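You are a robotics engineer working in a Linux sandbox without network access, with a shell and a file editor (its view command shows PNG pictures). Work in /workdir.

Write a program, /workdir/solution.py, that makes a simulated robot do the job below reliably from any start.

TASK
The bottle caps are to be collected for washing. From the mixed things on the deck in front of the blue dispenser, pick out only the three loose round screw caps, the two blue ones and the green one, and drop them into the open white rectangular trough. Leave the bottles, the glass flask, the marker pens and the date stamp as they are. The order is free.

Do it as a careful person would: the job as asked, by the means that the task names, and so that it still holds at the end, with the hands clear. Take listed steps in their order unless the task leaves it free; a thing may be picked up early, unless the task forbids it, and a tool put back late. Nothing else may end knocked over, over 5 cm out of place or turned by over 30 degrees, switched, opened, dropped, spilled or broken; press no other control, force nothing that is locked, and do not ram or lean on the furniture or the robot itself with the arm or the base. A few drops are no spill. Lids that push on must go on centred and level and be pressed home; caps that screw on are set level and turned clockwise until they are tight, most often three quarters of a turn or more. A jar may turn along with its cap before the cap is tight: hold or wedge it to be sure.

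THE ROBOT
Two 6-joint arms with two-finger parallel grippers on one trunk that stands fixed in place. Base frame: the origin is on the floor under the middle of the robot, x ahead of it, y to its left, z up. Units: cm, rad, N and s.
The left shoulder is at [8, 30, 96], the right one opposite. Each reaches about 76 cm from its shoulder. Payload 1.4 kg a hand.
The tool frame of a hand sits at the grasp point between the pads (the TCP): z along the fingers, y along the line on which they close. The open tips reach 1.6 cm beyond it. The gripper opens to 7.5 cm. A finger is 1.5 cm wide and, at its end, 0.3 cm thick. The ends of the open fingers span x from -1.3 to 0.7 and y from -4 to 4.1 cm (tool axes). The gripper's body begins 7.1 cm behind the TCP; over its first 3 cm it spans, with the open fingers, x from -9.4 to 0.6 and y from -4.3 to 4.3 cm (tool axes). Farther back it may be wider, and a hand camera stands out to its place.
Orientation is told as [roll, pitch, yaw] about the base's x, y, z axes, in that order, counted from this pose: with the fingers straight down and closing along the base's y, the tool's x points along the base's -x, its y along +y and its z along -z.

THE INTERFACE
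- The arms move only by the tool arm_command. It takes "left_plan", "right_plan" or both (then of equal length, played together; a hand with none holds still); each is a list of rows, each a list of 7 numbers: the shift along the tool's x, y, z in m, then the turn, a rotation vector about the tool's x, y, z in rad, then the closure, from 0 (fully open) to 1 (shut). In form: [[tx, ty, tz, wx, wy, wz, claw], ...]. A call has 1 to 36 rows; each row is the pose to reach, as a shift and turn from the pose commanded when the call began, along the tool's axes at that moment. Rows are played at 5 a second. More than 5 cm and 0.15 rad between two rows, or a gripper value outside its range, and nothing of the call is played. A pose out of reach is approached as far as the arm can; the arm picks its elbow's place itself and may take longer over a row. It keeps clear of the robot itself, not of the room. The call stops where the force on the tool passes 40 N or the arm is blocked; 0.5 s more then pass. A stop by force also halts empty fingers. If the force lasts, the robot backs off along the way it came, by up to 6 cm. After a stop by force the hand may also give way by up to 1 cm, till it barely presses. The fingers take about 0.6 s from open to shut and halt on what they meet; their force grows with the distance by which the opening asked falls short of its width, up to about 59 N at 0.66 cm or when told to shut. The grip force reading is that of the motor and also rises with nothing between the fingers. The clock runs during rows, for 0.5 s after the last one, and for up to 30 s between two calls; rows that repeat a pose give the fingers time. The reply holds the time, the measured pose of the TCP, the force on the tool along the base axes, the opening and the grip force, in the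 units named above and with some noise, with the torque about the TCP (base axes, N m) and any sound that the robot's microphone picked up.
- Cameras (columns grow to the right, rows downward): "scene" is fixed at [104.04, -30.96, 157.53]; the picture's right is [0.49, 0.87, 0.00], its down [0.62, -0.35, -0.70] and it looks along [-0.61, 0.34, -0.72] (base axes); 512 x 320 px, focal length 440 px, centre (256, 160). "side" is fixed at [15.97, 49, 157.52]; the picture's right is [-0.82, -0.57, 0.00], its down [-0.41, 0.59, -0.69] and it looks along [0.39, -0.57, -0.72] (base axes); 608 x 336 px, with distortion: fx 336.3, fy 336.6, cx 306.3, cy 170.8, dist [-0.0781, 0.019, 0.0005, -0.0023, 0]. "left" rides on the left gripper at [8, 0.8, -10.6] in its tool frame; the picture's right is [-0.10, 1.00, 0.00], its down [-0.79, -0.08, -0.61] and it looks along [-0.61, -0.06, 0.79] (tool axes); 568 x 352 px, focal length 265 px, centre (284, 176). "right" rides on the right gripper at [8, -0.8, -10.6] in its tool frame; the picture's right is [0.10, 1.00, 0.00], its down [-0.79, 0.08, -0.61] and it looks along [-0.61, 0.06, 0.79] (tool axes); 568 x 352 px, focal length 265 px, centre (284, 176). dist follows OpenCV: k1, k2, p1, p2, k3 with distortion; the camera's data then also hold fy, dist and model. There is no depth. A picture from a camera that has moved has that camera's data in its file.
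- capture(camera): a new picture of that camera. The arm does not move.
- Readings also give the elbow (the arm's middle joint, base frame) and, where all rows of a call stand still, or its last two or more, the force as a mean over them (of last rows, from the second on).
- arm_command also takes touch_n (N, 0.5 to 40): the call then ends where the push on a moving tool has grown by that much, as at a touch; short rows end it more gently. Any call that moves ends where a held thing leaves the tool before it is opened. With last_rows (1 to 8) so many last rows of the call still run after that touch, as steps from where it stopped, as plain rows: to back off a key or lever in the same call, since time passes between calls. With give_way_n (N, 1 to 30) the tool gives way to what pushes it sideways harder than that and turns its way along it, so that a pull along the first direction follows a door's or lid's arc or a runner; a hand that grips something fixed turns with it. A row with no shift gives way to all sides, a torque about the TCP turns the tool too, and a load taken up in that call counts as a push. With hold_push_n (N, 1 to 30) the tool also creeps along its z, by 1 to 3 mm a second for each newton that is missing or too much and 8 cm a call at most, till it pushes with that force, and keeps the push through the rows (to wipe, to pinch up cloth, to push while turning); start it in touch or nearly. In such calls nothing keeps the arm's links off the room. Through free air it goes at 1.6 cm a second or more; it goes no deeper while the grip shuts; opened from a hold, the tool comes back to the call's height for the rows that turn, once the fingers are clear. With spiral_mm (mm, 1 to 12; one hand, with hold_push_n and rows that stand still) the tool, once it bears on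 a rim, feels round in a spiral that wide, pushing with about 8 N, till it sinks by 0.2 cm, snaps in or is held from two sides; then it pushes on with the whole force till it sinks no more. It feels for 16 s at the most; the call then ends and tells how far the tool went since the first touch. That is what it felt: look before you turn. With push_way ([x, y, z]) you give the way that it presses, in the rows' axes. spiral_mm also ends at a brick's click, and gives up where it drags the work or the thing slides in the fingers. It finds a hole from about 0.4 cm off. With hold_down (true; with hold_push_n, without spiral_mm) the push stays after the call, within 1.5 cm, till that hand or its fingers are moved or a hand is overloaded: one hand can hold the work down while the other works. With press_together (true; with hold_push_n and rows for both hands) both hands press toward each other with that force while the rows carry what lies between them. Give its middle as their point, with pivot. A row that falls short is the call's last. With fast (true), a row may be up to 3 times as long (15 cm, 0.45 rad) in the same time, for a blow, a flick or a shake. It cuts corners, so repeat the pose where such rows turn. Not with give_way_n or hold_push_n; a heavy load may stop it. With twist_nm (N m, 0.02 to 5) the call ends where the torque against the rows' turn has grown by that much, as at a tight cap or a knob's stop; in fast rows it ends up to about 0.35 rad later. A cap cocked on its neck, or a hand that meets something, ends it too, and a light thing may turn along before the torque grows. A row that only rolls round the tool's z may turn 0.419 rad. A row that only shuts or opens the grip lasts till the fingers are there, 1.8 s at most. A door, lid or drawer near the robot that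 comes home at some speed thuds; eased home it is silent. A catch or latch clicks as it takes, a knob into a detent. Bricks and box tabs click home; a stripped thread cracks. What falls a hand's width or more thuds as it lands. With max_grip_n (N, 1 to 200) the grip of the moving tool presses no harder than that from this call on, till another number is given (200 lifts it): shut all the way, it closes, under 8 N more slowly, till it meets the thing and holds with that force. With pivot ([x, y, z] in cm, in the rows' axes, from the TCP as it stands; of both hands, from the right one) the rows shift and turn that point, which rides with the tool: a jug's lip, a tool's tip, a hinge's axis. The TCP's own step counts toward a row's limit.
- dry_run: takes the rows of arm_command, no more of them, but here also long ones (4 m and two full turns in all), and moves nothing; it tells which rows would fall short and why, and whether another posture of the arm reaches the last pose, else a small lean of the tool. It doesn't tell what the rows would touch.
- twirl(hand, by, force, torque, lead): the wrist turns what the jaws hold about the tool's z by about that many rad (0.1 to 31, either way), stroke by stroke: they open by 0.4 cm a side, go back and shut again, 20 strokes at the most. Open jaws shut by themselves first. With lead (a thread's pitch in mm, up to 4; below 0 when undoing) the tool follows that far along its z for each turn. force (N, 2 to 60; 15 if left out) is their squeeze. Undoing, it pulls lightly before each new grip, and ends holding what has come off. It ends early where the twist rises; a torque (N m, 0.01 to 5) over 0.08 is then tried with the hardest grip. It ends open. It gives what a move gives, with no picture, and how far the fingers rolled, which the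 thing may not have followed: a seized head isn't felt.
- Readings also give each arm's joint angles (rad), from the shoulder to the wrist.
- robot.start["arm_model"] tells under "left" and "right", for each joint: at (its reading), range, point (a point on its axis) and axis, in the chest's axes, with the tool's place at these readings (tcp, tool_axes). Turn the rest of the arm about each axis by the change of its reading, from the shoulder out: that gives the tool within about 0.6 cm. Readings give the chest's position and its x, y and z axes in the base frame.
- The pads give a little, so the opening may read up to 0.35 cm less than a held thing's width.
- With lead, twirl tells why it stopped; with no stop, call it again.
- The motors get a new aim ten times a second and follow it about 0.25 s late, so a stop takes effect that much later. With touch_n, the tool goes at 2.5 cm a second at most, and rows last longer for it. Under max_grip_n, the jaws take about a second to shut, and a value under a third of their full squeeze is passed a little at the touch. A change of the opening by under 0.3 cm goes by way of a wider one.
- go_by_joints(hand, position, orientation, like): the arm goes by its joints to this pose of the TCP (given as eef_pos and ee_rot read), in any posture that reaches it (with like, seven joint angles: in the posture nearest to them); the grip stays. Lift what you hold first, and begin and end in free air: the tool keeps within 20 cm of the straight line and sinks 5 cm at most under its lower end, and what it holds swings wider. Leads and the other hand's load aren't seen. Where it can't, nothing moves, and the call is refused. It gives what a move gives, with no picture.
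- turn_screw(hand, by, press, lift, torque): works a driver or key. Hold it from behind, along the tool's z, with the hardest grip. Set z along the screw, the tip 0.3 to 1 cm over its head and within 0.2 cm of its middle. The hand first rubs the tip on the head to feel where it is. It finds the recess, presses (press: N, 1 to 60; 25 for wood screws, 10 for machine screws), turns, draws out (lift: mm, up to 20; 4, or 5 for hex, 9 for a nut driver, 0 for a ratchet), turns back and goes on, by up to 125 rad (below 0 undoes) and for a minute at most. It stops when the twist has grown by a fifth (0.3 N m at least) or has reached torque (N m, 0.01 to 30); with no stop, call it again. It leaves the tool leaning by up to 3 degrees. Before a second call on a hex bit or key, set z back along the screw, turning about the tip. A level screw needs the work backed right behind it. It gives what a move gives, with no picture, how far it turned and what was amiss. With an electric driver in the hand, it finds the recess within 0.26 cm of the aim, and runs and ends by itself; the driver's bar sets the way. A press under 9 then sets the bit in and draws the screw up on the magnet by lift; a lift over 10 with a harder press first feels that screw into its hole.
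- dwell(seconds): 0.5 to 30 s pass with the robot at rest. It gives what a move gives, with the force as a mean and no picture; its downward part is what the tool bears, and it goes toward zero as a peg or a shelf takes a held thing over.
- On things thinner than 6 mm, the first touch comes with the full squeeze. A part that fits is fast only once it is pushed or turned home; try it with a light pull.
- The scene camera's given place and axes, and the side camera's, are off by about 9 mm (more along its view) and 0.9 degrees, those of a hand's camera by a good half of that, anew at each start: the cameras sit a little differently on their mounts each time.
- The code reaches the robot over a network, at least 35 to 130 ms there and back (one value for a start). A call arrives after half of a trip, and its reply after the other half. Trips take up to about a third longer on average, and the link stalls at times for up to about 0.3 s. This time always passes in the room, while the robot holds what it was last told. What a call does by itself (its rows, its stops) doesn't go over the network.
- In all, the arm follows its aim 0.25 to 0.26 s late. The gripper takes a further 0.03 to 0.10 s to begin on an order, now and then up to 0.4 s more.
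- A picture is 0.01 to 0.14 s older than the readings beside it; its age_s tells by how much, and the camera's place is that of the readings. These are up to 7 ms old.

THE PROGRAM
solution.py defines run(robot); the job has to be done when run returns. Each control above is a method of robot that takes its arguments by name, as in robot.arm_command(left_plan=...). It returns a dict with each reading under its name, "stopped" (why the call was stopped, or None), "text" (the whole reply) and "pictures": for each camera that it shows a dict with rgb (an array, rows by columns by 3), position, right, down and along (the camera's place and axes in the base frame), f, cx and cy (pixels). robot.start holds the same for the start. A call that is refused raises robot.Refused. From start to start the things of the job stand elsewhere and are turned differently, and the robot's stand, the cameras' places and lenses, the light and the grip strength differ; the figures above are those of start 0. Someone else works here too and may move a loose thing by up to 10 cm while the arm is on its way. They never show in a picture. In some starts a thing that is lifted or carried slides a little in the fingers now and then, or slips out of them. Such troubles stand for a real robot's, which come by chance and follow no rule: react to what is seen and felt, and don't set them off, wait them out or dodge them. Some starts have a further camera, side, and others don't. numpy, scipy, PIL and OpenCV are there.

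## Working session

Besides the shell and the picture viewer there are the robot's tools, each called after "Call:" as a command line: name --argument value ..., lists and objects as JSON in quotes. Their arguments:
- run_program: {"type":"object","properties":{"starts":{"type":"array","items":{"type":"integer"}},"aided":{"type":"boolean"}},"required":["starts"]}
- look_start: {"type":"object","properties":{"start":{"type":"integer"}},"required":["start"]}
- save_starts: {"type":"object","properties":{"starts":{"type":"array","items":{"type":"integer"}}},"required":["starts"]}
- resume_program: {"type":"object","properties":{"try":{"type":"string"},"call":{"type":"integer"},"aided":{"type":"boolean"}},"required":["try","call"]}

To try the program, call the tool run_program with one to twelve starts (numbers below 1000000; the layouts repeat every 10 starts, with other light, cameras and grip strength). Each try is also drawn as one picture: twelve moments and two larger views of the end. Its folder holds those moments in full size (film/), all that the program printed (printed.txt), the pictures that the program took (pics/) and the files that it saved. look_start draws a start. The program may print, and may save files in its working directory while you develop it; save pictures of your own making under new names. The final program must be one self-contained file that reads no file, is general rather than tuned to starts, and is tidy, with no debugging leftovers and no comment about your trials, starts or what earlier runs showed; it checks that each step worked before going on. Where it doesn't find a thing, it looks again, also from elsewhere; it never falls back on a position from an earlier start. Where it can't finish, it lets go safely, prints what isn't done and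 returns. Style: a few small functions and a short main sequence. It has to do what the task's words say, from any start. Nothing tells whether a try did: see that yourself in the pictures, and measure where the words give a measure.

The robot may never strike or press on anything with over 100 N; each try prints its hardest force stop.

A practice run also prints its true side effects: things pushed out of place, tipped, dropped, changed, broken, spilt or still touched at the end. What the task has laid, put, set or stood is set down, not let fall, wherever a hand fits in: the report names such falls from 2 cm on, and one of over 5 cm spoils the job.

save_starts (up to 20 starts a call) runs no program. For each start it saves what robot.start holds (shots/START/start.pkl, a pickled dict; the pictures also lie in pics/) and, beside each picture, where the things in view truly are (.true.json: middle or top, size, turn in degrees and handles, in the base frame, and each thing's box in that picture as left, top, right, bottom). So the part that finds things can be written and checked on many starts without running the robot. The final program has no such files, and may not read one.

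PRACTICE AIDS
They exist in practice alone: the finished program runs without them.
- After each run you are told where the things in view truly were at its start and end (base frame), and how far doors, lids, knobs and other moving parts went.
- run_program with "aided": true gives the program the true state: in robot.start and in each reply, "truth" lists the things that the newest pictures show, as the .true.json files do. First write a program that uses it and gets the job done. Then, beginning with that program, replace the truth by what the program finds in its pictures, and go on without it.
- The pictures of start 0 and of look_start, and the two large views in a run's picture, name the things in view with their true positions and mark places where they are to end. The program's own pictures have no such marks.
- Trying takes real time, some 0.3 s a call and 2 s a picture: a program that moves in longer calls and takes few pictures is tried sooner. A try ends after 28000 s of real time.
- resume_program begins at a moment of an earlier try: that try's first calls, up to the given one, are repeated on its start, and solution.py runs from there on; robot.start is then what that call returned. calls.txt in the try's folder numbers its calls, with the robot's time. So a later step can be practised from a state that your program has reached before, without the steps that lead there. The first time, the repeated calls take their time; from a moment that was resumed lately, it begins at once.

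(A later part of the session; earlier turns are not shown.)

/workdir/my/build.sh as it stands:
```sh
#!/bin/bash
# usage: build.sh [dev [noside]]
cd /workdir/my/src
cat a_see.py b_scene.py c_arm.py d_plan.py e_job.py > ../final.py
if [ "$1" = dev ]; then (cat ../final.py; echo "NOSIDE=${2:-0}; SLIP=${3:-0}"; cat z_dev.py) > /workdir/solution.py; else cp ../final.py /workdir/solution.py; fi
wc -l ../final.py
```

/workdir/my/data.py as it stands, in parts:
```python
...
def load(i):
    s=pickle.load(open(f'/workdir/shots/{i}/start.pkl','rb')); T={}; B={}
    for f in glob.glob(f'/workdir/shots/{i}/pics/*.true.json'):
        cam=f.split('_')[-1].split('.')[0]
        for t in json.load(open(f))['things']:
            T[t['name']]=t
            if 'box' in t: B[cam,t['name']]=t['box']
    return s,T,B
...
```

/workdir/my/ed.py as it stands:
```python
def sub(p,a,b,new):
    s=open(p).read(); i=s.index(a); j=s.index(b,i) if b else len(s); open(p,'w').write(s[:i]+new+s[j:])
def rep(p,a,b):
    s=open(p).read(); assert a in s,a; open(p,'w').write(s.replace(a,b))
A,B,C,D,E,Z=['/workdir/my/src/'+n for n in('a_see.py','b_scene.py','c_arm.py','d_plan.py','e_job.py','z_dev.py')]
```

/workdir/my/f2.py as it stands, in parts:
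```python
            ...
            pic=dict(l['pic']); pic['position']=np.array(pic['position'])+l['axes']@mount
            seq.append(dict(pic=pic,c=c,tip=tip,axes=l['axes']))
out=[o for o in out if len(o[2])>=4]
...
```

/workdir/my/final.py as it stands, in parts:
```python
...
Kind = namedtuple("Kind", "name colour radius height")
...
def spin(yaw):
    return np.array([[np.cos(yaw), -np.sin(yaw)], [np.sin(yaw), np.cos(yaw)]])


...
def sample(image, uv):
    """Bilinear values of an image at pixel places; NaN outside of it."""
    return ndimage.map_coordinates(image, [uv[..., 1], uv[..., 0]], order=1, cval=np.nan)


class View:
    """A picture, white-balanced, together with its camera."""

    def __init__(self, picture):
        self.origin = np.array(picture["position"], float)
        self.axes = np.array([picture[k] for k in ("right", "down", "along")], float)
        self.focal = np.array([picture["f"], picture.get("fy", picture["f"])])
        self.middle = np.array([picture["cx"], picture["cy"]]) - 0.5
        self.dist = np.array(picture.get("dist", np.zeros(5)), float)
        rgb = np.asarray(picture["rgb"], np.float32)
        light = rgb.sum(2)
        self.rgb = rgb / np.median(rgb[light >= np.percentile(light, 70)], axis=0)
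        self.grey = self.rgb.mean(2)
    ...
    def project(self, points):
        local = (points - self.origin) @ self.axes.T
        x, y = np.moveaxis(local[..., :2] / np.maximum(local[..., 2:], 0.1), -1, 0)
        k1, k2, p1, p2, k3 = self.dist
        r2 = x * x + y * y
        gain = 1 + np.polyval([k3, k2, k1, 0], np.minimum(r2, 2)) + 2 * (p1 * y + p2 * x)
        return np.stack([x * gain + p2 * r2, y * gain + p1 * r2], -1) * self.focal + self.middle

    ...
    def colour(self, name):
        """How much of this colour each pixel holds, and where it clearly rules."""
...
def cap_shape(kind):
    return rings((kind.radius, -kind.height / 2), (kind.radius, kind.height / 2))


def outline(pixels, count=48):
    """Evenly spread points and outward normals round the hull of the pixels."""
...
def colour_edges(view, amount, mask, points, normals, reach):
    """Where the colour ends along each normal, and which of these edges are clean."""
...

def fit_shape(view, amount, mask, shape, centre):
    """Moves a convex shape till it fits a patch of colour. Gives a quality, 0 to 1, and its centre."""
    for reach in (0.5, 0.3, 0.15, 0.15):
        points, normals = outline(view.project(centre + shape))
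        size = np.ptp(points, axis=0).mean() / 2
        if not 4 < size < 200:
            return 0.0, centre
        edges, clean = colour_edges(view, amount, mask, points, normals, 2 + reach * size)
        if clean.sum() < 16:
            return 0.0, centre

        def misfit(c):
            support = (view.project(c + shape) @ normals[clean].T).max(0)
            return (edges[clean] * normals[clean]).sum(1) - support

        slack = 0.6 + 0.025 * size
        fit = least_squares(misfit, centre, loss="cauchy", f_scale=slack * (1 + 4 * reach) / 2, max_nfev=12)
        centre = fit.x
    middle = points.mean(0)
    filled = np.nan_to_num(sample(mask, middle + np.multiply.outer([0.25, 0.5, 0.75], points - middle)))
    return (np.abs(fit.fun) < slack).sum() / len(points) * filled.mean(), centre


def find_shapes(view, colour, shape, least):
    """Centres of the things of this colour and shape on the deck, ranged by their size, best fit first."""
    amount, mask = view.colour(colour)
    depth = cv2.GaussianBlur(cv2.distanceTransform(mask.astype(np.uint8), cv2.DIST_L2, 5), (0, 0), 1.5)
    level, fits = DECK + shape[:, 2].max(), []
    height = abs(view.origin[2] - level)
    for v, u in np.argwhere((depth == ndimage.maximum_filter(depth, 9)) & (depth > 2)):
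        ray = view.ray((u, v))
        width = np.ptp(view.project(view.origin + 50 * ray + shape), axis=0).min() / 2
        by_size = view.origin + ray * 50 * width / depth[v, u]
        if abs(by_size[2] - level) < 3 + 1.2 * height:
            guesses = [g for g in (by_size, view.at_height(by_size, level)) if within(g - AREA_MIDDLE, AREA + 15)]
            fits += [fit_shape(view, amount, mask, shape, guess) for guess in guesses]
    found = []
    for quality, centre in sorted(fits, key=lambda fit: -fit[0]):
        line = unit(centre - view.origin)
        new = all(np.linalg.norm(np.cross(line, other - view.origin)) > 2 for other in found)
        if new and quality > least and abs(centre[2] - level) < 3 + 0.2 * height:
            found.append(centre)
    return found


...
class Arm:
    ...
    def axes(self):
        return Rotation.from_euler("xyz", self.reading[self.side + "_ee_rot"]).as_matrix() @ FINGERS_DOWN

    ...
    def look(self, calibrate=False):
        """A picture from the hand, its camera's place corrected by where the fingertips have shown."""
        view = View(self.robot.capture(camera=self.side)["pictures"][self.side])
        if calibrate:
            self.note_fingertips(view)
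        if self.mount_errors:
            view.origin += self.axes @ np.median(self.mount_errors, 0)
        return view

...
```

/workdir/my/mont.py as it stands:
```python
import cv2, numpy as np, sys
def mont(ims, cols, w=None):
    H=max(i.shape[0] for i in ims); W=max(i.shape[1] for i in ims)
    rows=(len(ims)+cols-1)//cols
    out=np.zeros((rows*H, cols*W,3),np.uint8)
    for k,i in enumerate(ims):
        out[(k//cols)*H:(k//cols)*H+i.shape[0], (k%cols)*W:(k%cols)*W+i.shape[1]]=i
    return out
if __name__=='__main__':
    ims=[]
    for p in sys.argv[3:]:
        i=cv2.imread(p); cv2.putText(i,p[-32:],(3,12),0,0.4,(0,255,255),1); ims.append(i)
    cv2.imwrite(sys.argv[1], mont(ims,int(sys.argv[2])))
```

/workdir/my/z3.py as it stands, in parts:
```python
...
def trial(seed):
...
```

```bash
cd /workdir/my; cp final.py final_old.py; python3 - <<'EOF'
from ed import *
sub(A,'def fit_shape(','def find_shapes(','''def fit_shape(view, amount, mask, shape, centre):
    """Moves and tips a convex shape till it fits a patch of colour. Gives a quality, 0 to 1, and its centre."""
    def pixels(pose):
        return view.project(pose[:3] + Rotation.from_rotvec(pose[3] * view.wobble * view.axes[0]).apply(shape))

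    pose = np.append(centre, 0)
    for reach in (0.5, 0.3, 0.15, 0.15):
        points, normals = outline(pixels(pose))
        size = np.ptp(points, axis=0).mean() / 2
        if not 4 < size < 200:
            return 0.0, centre
        edges, clean = colour_edges(view, amount, mask, points, normals, 2 + reach * size)
        if clean.sum() < 16:
            return 0.0, centre

        def misfit(trial):
            support = (pixels(trial) @ normals[clean].T).max(0)
            return np.append((edges[clean] * normals[clean]).sum(1) - support, trial[3])

        slack = 0.6 + 0.025 * size
        fit = least_squares(misfit, pose, loss="cauchy", f_scale=slack * (1 + 4 * reach) / 2, max_nfev=12)
        pose = fit.x
    middle = points.mean(0)
    filled = np.nan_to_num(sample(mask, middle + np.multiply.outer([0.25, 0.5, 0.75], points - middle)))
    DBG[0]=pose[3]*view.wobble
    return (np.abs(fit.fun[:-1]) < slack).sum() / len(points) * filled.mean(), pose[:3]


''')
rep(A,'''    """A picture, white-balanced, together with its camera."""

    def __init__(self, picture):
''','''    """A picture, white-balanced, together with its camera; wobble is how far its true tilt may be off."""

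    def __init__(self, picture, wobble=0.0):
        self.wobble = wobble
''')
rep(C,'view = View(self.robot.capture(camera=self.side)["pictures"][self.side])','view = View(self.robot.capture(camera=self.side)["pictures"][self.side], wobble=0.07)')
EOF
./build.sh dev > /dev/null; echo "DBG=[0]" >> final.py
cat > f3.py <<'EOF'
import os; os.environ['OMP_NUM_THREADS']='1'
import sys,pickle,numpy as np
from multiprocessing import Pool
import final as F
np.set_printoptions(precision=2,suppress=True,linewidth=200)
D=pickle.load(open('/tmp/seqs.pkl','rb'))
W=[float(a) for a in sys.argv[1:]]
def job(i):
    name,kind,seq=D[i]; kind=F.Kind(*kind); shape=F.cap_shape(kind); res=[]
    views=[F.View(s['pic']) for s in seq]; cols=[v.colour(kind.colour) for v in views]
    for w in W:
        c=seq[0]['c']; rows=[]
        for s,v,col in zip(seq,views,cols):
            v.wobble=w
            q,c2=F.fit_shape(v,*col,shape,c); t=F.DBG[0]
            if q>0.2: c=c2
            h=np.arctan2(-s['axes'][0,1],s['axes'][1,1])
            rows.append([q,*((c-seq[0]['c'])[:2]@F.spin(h)),(c-seq[0]['c'])[2],np.degrees(t),*((c-s['c'])[:2]@F.spin(h))])
        res.append(np.array(rows))
    return res
with Pool(2) as p: R=p.map(job,range(len(D)))
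pickle.dump((W,[(d[0],d[1][0]) for d in D],R),open('/tmp/f3.pkl','wb'))
for j,w in enumerate(W):
    qs=np.concatenate([r[j][3:,0] for r in R]); st=np.concatenate([np.diff(r[j][2:,1:4],axis=0) for r in R]); t=np.concatenate([r[j][3:,4] for r in R])
    tot=np.array([r[j][-1,1:4]-r[j][1,1:4] for r in R]); d=np.array([r[j][-1,5:7] for r in R])
    print(w,'q',np.percentile(qs,[1,5,25,50]),'step',st.mean(0),st.std(0),np.abs(st).max(0),'| tot',tot.mean(0),tot.std(0),'| tilt',t.mean().round(1),t.std().round(1),'| vs old',d.mean(0),d.std(0))
EOF
time python3 f3.py 0 0.02 0.04 0.07
```

```text
0.0 q [0.42 0.48 0.56 0.62] step [-0.02  0.03  0.02] [0.19 0.11 0.08] [1.49 0.58 0.5 ] | tot [-0.18  0.11  0.08] [0.23 0.29 0.2 ] | tilt 0.0 0.0 | vs old [ 0. -0.] [0.04 0.01]
0.02 q [0.42 0.48 0.58 0.67] step [-0.01  0.03  0.02] [0.14 0.11 0.07] [1.09 0.61 0.5 ] | tot [-0.14  0.11  0.06] [0.21 0.28 0.19] | tilt -1.1 1.7 | vs old [0.04 0.  ] [0.19 0.03]
0.04 q [0.42 0.48 0.58 0.67] step [-0.01  0.03  0.01] [0.14 0.11 0.07] [1.16 0.62 0.5 ] | tot [-0.14  0.11  0.05] [0.22 0.28 0.18] | tilt -1.3 1.8 | vs old [0.05 0.  ] [0.19 0.03]
0.07 q [0.42 0.48 0.58 0.67] step [-0.01  0.03  0.01] [0.15 0.11 0.07] [1.15 0.62 0.5 ] | tot [-0.14  0.11  0.05] [0.22 0.29 0.18] | tilt -1.5 1.9 | vs old [0.04 0.  ] [0.21 0.03]
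real	1m22.038s
user	2m28.878s
sys	0m1.793s
```

```bash
cd /workdir/my; cat > f4.py <<'EOF'
import sys,pickle,cv2,numpy as np
from mont import mont
import final as F
np.set_printoptions(precision=2,suppress=True,linewidth=200)
W,N,R=pickle.load(open('/tmp/f3.pkl','rb')); j=int(sys.argv[1])
sc=[np.abs(r[j][3:,1]-r[j][1,1]+0.14).max() for r in R]
o=np.argsort(sc)[::-1][:12]
print(np.percentile(sc,[50,90,95,99]),np.percentile([np.abs(r[0][3:,1]-r[0][1,1]+0.18).max() for r in R],[50,90,95,99]))
D=pickle.load(open('/tmp/seqs.pkl','rb')); ims=[]
for i in o:
    print(i,N[i],'ahead',R[i][j][:,1],'q',R[i][j][:,0],'tilt',R[i][j][:,4].round(0),'old',R[i][0][:,1])
    name,kind,seq=D[i]; kind=F.Kind(*kind); shape=F.cap_shape(kind); k=3+np.abs(R[i][j][3:,1]-R[i][j][1,1]+0.14).argmax(); c=seq[0]['c']
    for s in seq[:k+1]:
        v=F.View(s['pic'],W[j]); am,mask=v.colour(kind.colour); q,c=F.fit_shape(v,am,mask,shape,c)
    sh=F.Rotation.from_rotvec(F.DBG[0]*v.axes[0]).apply(shape)
    im=s['pic']['rgb'][...,::-1].copy(); S=4
    pts,n=F.outline(v.project(c+sh)); u0,v0=(pts.mean(0)-[60,45]).astype(int)
    e,cl=F.colour_edges(v,am,mask,pts,n,2+0.15*35)
    im=cv2.resize(im[v0:v0+90,u0:u0+120],None,fx=S,fy=S,interpolation=cv2.INTER_CUBIC)
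    cv2.polylines(im,[((pts-[u0,v0]+.5)*S).astype(np.int32)],True,(0,255,255),1)
    for p,ok in zip(e,cl):
        if np.isfinite(p[0]): cv2.circle(im,tuple(((p-[u0,v0]+.5)*S).astype(int)),3,(0,255,0) if ok else (0,0,255),-1)
    cv2.putText(im,f"{i}/{k} q{q:.2f}",(3,14),0,0.5,(0,255,255),1); ims.append(im)
cv2.imwrite('a.png',mont(ims,4))
EOF
python3 f4.py 2
```

```text
[0.13 0.39 0.54 0.82] [0.11 0.41 0.53 1.2 ]
55 ('016_start23', 'wide blue cap') ahead [-0.17  0.1   0.14  0.33  1.26  1.7   0.59 -0.2  -0.14] q [0.94 0.88 0.81 0.69 0.65 0.6  0.56 0.54 0.52] tilt [ 1.  2.  1.  0.  0. -0. -2. -1. -1.] old [-0.    0.31  0.27  0.33  1.37  1.61  0.61  1.53  1.64]
201 ('021_start73', 'wide blue cap') ahead [-0.28  0.04  0.16 -0.05  1.11  0.96] q [0.94 0.88 0.77 0.58 0.62 0.62] tilt [ 2.  1.  1.  0. -1. -1.] old [-0.01  0.24  0.31 -0.04  0.88  0.86]
57 ('016_start23', 'green cap') ahead [-0.03 -0.38 -1.53 -1.5  -1.62 -1.57 -1.6  -1.52 -1.55] q [0.85 0.71 0.69 0.88 0.88 0.88 0.85 0.83 0.85] tilt [ 0.  1.  1. -0.  0. -0.  0.  0.  0.] old [-0.   -0.29 -1.43 -1.55 -1.64 -1.58 -1.59 -1.48 -1.5 ]
247 ('023_start83', 'green cap') ahead [-0.06 -0.55 -0.56  0.08 -0.02] q [0.81 0.79 0.56 0.83 0.88] tilt [ 1.  2.  2. -0. -0.] old [-0.   -0.44 -0.48  0.01 -0.05]
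115 ('018_start46', 'green cap') ahead [ 0.14  0.6   0.07 -0.13  0.03 -0.19] q [0.83 0.83 0.77 0.56 0.6  0.67] tilt [-2. -3. -1. -1. -1. -1.] old [-0.    0.44 -0.01 -0.22 -0.02 -0.24]
111 ('018_start45', 'green cap') ahead [-0.07 -0.85 -1.34 -1.62] q [0.81 0.79 0.73 0.8 ] tilt [1. 1. 1. 1.] old [ 0.   -0.74 -1.31 -1.58]
224 ('022_start65', 'green cap') ahead [-0.03 -0.59 -0.73 -1.36 -1.17] q [0.81 0.77 0.73 0.67 0.7 ] tilt [ 0.  0.  0.  0. -0.] old [ 0.   -0.57 -0.71 -1.37 -1.19]
102 ('018_start43', 'wide blue cap') ahead [-0.12  0.28  0.37  0.75  0.19  0.56] q [1.   0.88 0.77 0.6  0.6  0.56] tilt [ 1.  2.  1. -1.  2.  1.] old [-0.    0.48  0.46  0.81  1.05  0.92]
197 ('021_start64', 'wide blue cap') ahead [-0.54 -0.67 -0.62 -0.35 -0.25 -0.21] q [0.9  0.73 0.71 0.67 0.81 0.77] tilt [4. 3. 3. 1. 1. 1.] old [-0.   -0.65 -0.6  -0.32 -0.17 -0.09]
84 ('018_start29', 'wide blue cap') ahead [-0.16 -0.32 -0.38  0.11  0.09] q [1.   0.94 0.88 0.77 0.77] tilt [ 1.  1.  1.  0. -0.] old [ 0.01 -0.18 -0.3   0.12  0.07]
45 ('015_start15', 'green cap') ahead [-0.03 -0.36  0.15  0.06] q [0.83 0.81 0.65 0.67] tilt [0. 1. 1. 0.] old [-0.   -0.3   0.19  0.06]
81 ('017_start29', 'wide blue cap') ahead [-0.17 -0.37 -0.42  0.05  0.04] q [1.   0.9  0.88 0.77 0.75] tilt [ 1.  1.  1.  0. -0.] old [ 0.01 -0.19 -0.31  0.07  0.01]
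```

View /workdir/my/a.png

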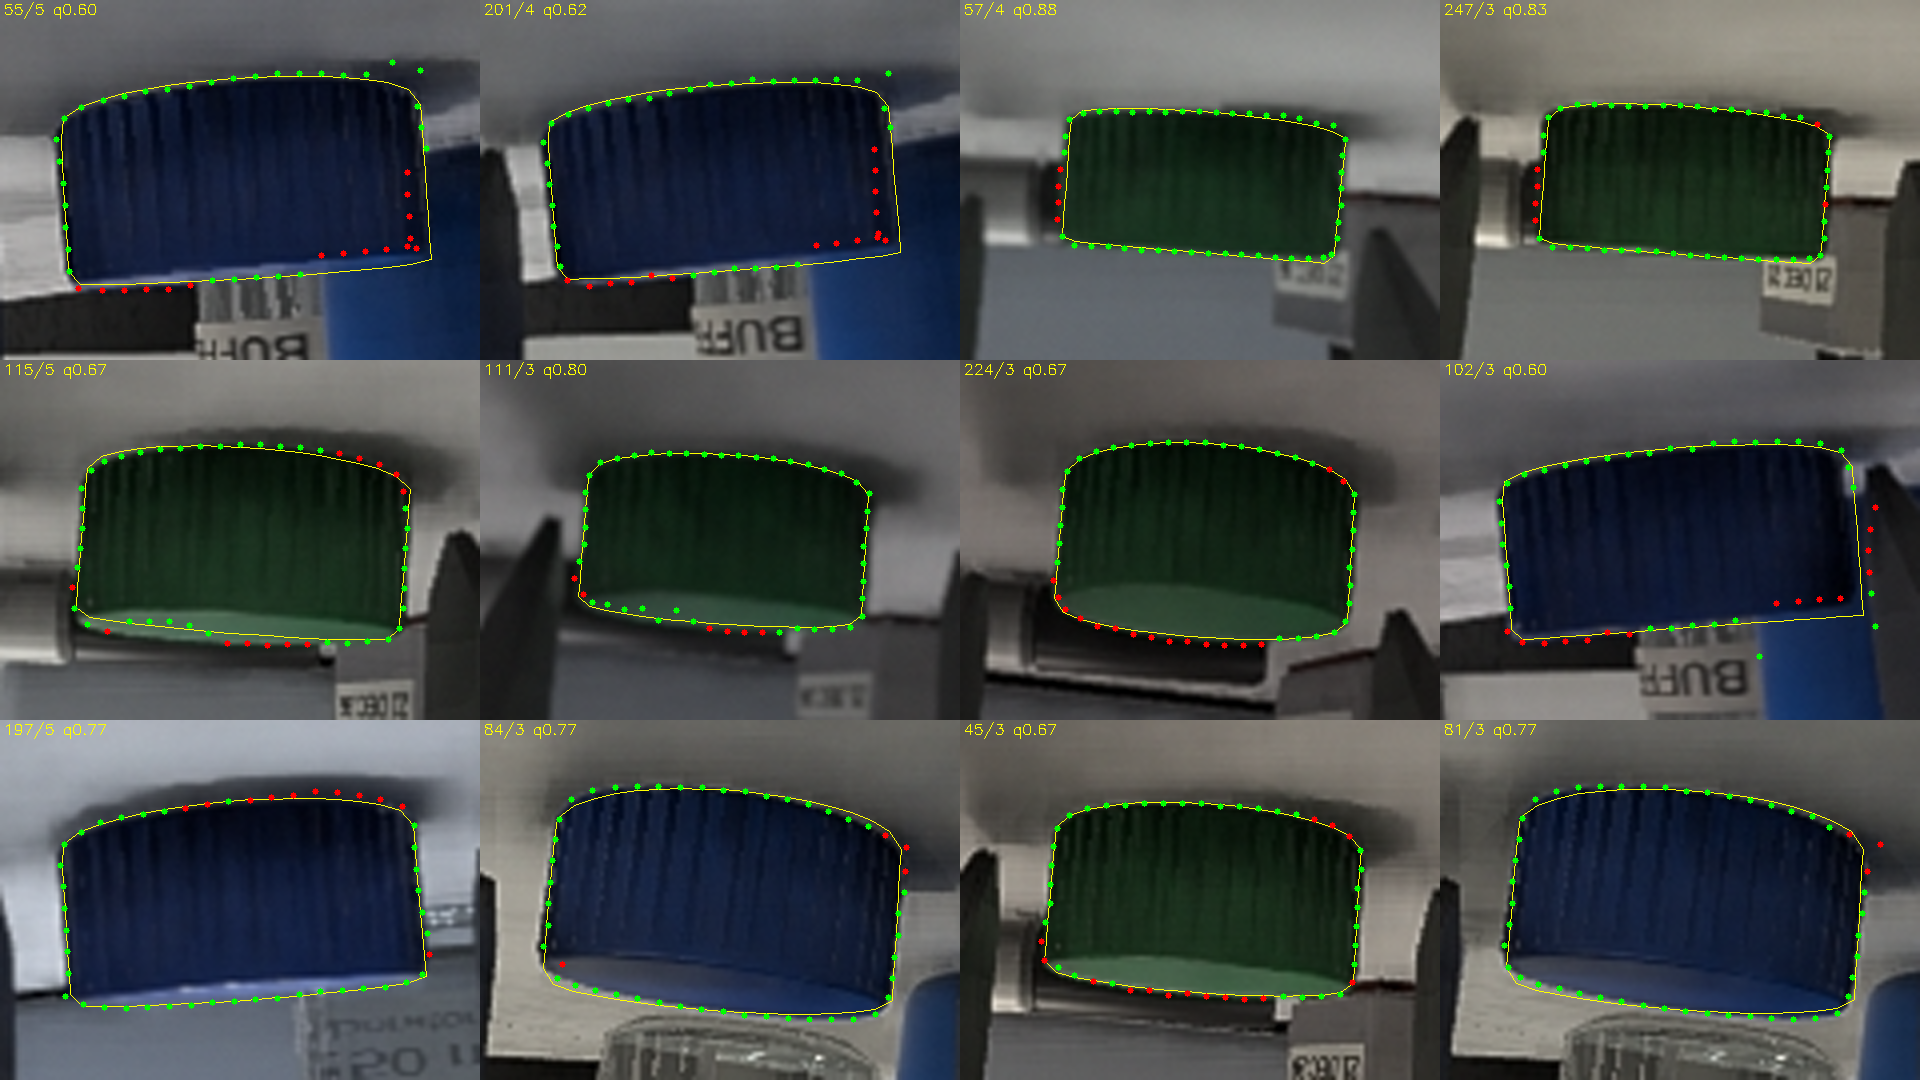

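```bash
cd /workdir/my; python3 - <<'EOF'
import pickle,numpy as np
np.set_printoptions(precision=2,suppress=True,linewidth=200)
W,N,R=pickle.load(open('/tmp/f3.pkl','rb'))
for i,n in enumerate(N):
    if n[0]=='023_start86' and len(R[i][0])>6:
        for j,w in enumerate(W): print(i,w,R[i][j][:,1],'q',R[i][j][:,0],R[i][j][:,4].round(0))
for j,w in enumerate(W):
    d=np.array([r[j][-1,5] for r in R]); print(w,np.sort(d)[:8],np.sort(d)[-12:])
    q=np.array([r[j][:,0].min() for r in R]); print('   minq',np.sort(q)[:12],[N[k] for k in np.argsort(q)[:3]])
EOF
```

```text
256 0.0 [ 0.   -0.25 -0.45 -1.29 -1.52 -1.92 -0.47 -0.36 -1.27] q [1.   0.96 0.75 0.67 0.71 0.62 0.5  0.54 0.71] [0. 0. 0. 0. 0. 0. 0. 0. 0.]
256 0.02 [ 0.37  0.01 -0.22 -0.5  -0.53 -0.53 -0.39 -0.26 -0.44] q [1.   0.98 0.92 0.83 0.85 0.75 0.73 0.73 0.85] [-3. -3. -3. -4. -4. -4. -5. -5. -4.]
256 0.04 [ 0.4   0.02 -0.21 -0.5  -0.53 -0.52 -0.37 -0.27 -0.44] q [1.   0.98 0.9  0.83 0.85 0.73 0.73 0.73 0.85] [-3. -3. -3. -4. -4. -4. -5. -5. -4.]
256 0.07 [ 0.42  0.04 -0.2  -0.49 -0.53 -0.52 -0.37 -0.26 -0.43] q [1.   0.98 0.92 0.83 0.85 0.73 0.73 0.71 0.85] [-3. -3. -3. -4. -4. -4. -5. -5. -4.]
257 0.0 [ 0.01 -0.24 -0.46 -1.27 -1.29 -1.32 -1.63 -1.77 -0.28] q [1.   0.98 0.81 0.65 0.65 0.65 0.65 0.62 0.54] [0. 0. 0. 0. 0. 0. 0. 0. 0.]
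257 0.02 [ 0.38  0.03 -0.2  -0.37 -0.33 -0.32 -0.3  -0.25 -0.17] q [1.   0.98 0.94 0.83 0.81 0.79 0.79 0.75 0.75] [-3. -2. -3. -4. -4. -4. -4. -5. -4.]
257 0.04 [ 0.41  0.04 -0.2  -0.37 -0.32 -0.32 -0.29 -0.25 -0.17] q [1.   0.98 0.94 0.83 0.81 0.79 0.79 0.73 0.75] [-3. -3. -3. -4. -4. -4. -4. -5. -5.]
257 0.07 [ 0.42  0.04 -0.19 -0.36 -0.31 -0.31 -0.29 -0.25 -0.17] q [1.   0.98 0.94 0.83 0.81 0.77 0.79 0.73 0.75] [-3. -3. -3. -4. -4. -4. -4. -5. -5.]
0.0 [-0.07 -0.05 -0.03 -0.03 -0.02 -0.02 -0.02 -0.02] [0.02 0.02 0.03 0.03 0.03 0.04 0.04 0.04 0.05 0.08 0.09 0.72]
   minq [0.31 0.38 0.42 0.42 0.42 0.42 0.42 0.42 0.42 0.42 0.44 0.44] [('016_start28', 'green cap'), ('020_start4', 'wide blue cap'), ('020_start76', 'green cap')]
0.02 [-1.74 -0.75 -0.27 -0.15 -0.14 -0.12 -0.12 -0.11] [0.32 0.32 0.34 0.37 0.38 0.43 0.56 0.64 0.77 0.82 1.01 1.53]
   minq [0.31 0.4  0.42 0.42 0.42 0.42 0.42 0.44 0.44 0.44 0.44 0.44] [('016_start28', 'green cap'), ('020_start4', 'wide blue cap'), ('019_start52', 'wide blue cap')]
0.04 [-1.76 -0.35 -0.27 -0.16 -0.15 -0.13 -0.12 -0.11] [0.31 0.32 0.35 0.37 0.38 0.45 0.57 0.64 0.78 0.83 1.   1.53]
   minq [0.35 0.4  0.42 0.42 0.42 0.42 0.42 0.42 0.42 0.44 0.44 0.45] [('016_start28', 'green cap'), ('020_start4', 'wide blue cap'), ('019_start52', 'wide blue cap')]
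0.07 [-1.77 -1.47 -0.27 -0.16 -0.15 -0.12 -0.11 -0.11] [0.32 0.32 0.35 0.38 0.39 0.46 0.57 0.64 0.8  0.83 1.01 1.53]
   minq [0.38 0.4  0.4  0.42 0.42 0.42 0.42 0.44 0.44 0.44 0.44 0.44] [('016_start28', 'green cap'), ('020_start4', 'wide blue cap'), ('023_start86', 'wide blue cap')]
```

```bash
cd /workdir/my; python3 - <<'EOF'
s=open('f4.py').read()
s=s.replace("o=np.argsort(sc)[::-1][:12]","df=[np.abs(r[j][:,1]-r[0][:,1]).max() for r in R]; mq=[r[j][:,0].min() for r in R]; o=list(np.argsort(df)[::-1][:10])+list(np.argsort(mq)[:6])")
s=s.replace("k=3+np.abs(R[i][j][3:,1]-R[i][j][1,1]+0.14).argmax()","k=np.abs(R[i][j][:,1]-R[i][0][:,1]).argmax() if len(ims)<10 else R[i][j][:,0].argmin()")
open('f5.py','w').write(s)
EOF
python3 f5.py 2 | cut -c1-230
```

```text
[0.13 0.39 0.54 0.82] [0.11 0.41 0.53 1.2 ]
55 ('016_start23', 'wide blue cap') ahead [-0.17  0.1   0.14  0.33  1.26  1.7   0.59 -0.2  -0.14] q [0.94 0.88 0.81 0.69 0.65 0.6  0.56 0.54 0.52] tilt [ 1.  2.  1.  0.  0. -0. -2. -1. -1.] old [-0.    0.31  0.27  0.33  1.37  1.61
257 ('023_start86', 'wide blue cap') ahead [ 0.41  0.04 -0.2  -0.37 -0.32 -0.32 -0.29 -0.25 -0.17] q [1.   0.98 0.94 0.83 0.81 0.79 0.79 0.73 0.75] tilt [-3. -3. -3. -4. -4. -4. -4. -5. -5.] old [ 0.01 -0.24 -0.46 -1.27 -1.29 -1.3
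74 ('016_start36', 'wide blue cap') ahead [ 0.33  0.14 -0.09 -0.21 -0.17 -0.09 -0.16  0.02] q [0.92 0.94 0.92 0.79 0.81 0.77 0.75 0.75] tilt [-2. -2. -3. -4. -4. -4. -4. -5.] old [ 0.   -0.14 -0.38 -1.11 -1.08 -1.31 -1.48 -1.48]
256 ('023_start86', 'wide blue cap') ahead [ 0.4   0.02 -0.21 -0.5  -0.53 -0.52 -0.37 -0.27 -0.44] q [1.   0.98 0.9  0.83 0.85 0.73 0.73 0.73 0.85] tilt [-3. -3. -3. -4. -4. -4. -5. -5. -4.] old [ 0.   -0.25 -0.45 -1.29 -1.52 -1.9
152 ('019_start55', 'narrow blue cap') ahead [0.77 0.46 0.26 0.34 0.26] q [1.   0.98 0.94 0.96 0.94] tilt [-5. -5. -4. -6. -5.] old [ 0.02 -0.05 -0.13 -1.05 -0.73]
173 ('020_start16', 'wide blue cap') ahead [ 0.31  0.06 -0.19 -0.23 -0.17 -0.25] q [1.   1.   0.98 0.85 0.88 0.88] tilt [-2. -3. -3. -3. -4. -3.] old [-0.   -0.21 -0.41 -0.49 -1.05 -0.8 ]
102 ('018_start43', 'wide blue cap') ahead [-0.12  0.28  0.37  0.75  0.19  0.56] q [1.   0.88 0.77 0.6  0.6  0.56] tilt [ 1.  2.  1. -1.  2.  1.] old [-0.    0.48  0.46  0.81  1.05  0.92]
44 ('015_start15', 'narrow blue cap') ahead [ 0.43  0.21  0.08  0.02 -0.01  0.07  0.04  0.02 -0.01] q [0.98 0.98 0.92 0.94 0.98 0.83 0.94 0.83 0.75] tilt [-3. -3. -3. -4. -4. -5. -4. -5. -4.] old [-0.01 -0.11 -0.17 -0.32 -0.26 -0.
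110 ('018_start45', 'narrow blue cap') ahead [0.55 0.48 0.19 0.11 0.11 0.11 0.17 0.2  0.21] q [1.   0.96 0.88 0.98 0.98 1.   0.98 0.94 0.96] tilt [-4. -4. -4. -5. -5. -4. -5. -5. -5.] old [-0.02  0.08 -0.11 -0.17 -0.18 -0.58 -0.05
126 ('019_start50', 'narrow blue cap') ahead [ 0.62  0.3  -0.01 -0.21] q [0.98 0.81 0.83 0.81] tilt [-4. -5. -5. -6.] old [-0.01  0.07 -0.2  -0.33]
68 ('016_start28', 'green cap') ahead [ 0.08 -0.4  -0.59 -0.87 -0.81 -0.86] q [0.77 0.67 0.52 0.44 0.38 0.35] tilt [-2. -2. -4. -3. -4. -4.] old [ 0.   -0.54 -0.71 -0.91 -0.89 -0.89]
181 ('020_start4', 'wide blue cap') ahead [ 0.02 -0.14 -0.23 -0.29 -0.33 -0.28] q [1.   0.98 0.83 0.54 0.48 0.4 ] tilt [-0. -0. -1. -1. -1. -2.] old [-0.   -0.18 -0.28 -0.34 -0.37 -0.3 ]
135 ('019_start52', 'wide blue cap') ahead [-0.25 -0.53 -0.59 -0.51 -0.55] q [0.9  0.81 0.73 0.42 0.67] tilt [ 2.  2.  2. -0.  0.] old [-0.   -0.32 -0.57 -0.5  -0.55]
259 ('023_start86', 'wide blue cap') ahead [-0.03 -0.32 -0.46 -0.43 -0.39] q [0.94 0.77 0.69 0.44 0.42] tilt [ 0.  0. -0. -1. -1.] old [-0.01 -0.33 -0.47 -0.44 -0.38]
265 ('023_start86', 'wide blue cap') ahead [-0.01 -0.28 -0.41 -0.4  -0.3 ] q [0.88 0.73 0.69 0.58 0.42] tilt [ 0.  0. -1. -3. -1.] old [-0.01 -0.29 -0.42 -0.35 -0.34]
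266 ('023_start86', 'wide blue cap') ahead [ 0.01 -0.41 -0.53 -0.49 -0.5  -0.47] q [0.94 0.71 0.69 0.54 0.5  0.42] tilt [-0. -0. -0. -3. -1. -1.] old [-0.01 -0.43 -0.54 -0.49 -0.48 -0.47]
```

View /workdir/my/a.png

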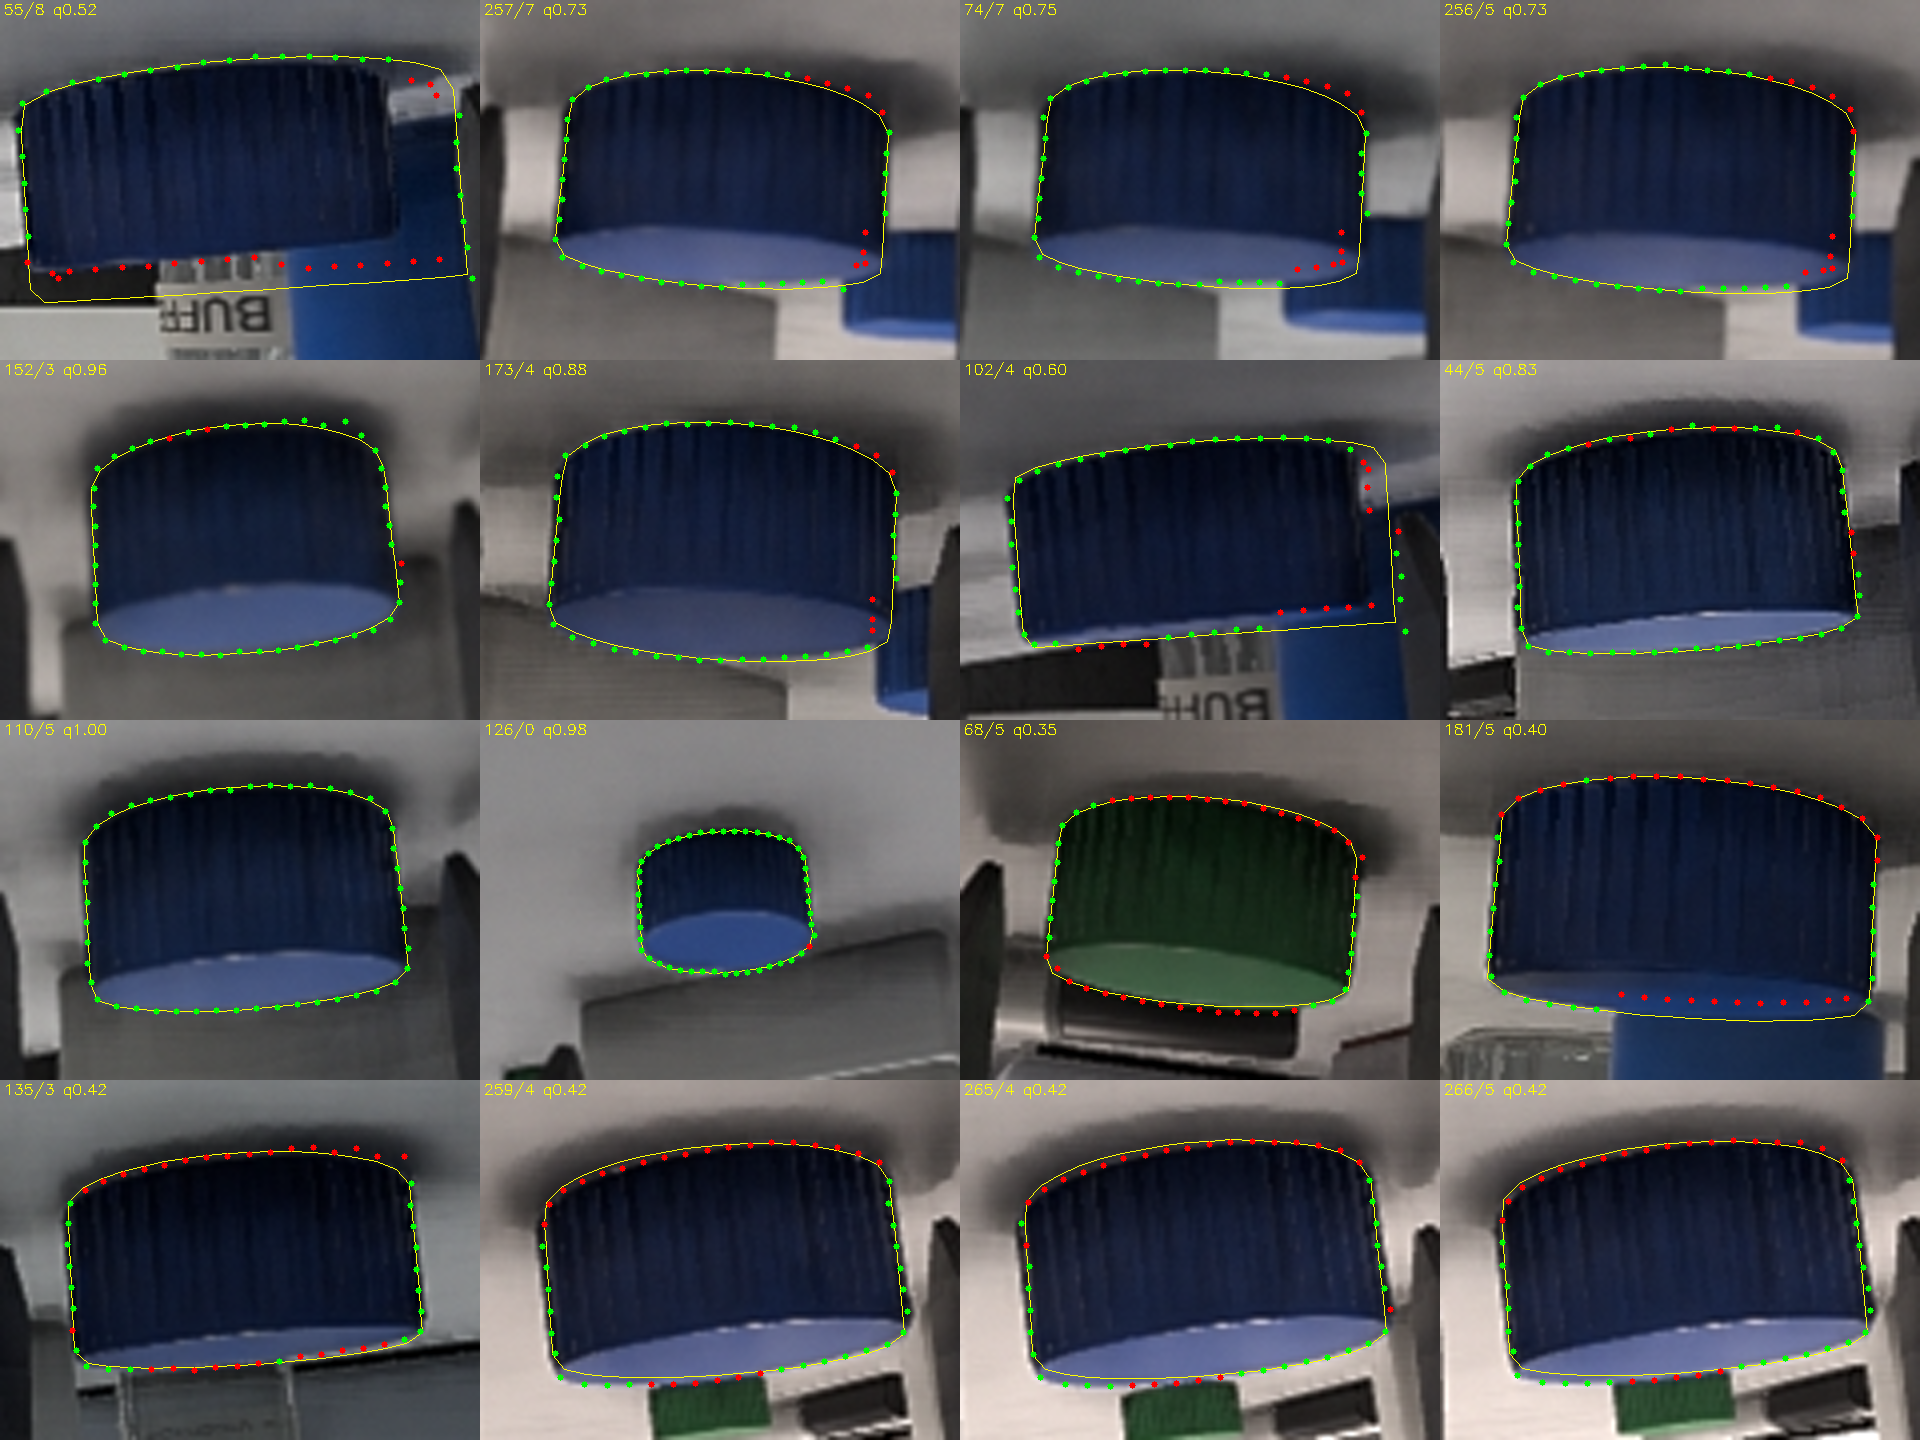

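```bash
cd /workdir/my; python3 - <<'EOF'
s=open('f2.py').read()
s=s.replace("seq.append(dict(pic=pic,c=c,tip=tip,axes=l['axes']))","seq.append(dict(pic=pic,c=c,tip=tip,axes=l['axes'],place=l['place'],opening=l['opening']))")
open('f2.py','w').write(s)
EOF
python3 f2.py; cat > f6.py <<'EOF'
import sys,pickle,cv2,numpy as np
from mont import mont
import final as F
D=pickle.load(open('/tmp/seqs.pkl','rb')); ims=[]
for i,k in [(55,8),(102,4),(257,7),(68,5),(44,5),(201,4)]:
    s=D[i][2][k]; v=F.View(s['pic']); im=s['pic']['rgb'][...,::-1].copy(); S=3
    im=cv2.resize(im[90:260,190:400],None,fx=S,fy=S,interpolation=cv2.INTER_CUBIC)
    for side in (1,-1):
        o=s['opening']/2
        P=np.array([[0.65,o,1.6],[-0.4,o,1.6],[0.65,o+.3,1.6],[0.65,o,-2],[0.65,o+1.5,-2],[-4,o,-2]])*[1,side,1]
        uv=v.project(s['place']+P@s['axes'].T)
        h=cv2.convexHull(((uv-[190,90]+.5)*S).astype(np.int32))
        cv2.polylines(im,[h],True,(0,255,255),1)
    ims.append(im)
cv2.imwrite('a.png',mont(ims,3))
EOF
python3 f6.py
```

```text
286 1464
```

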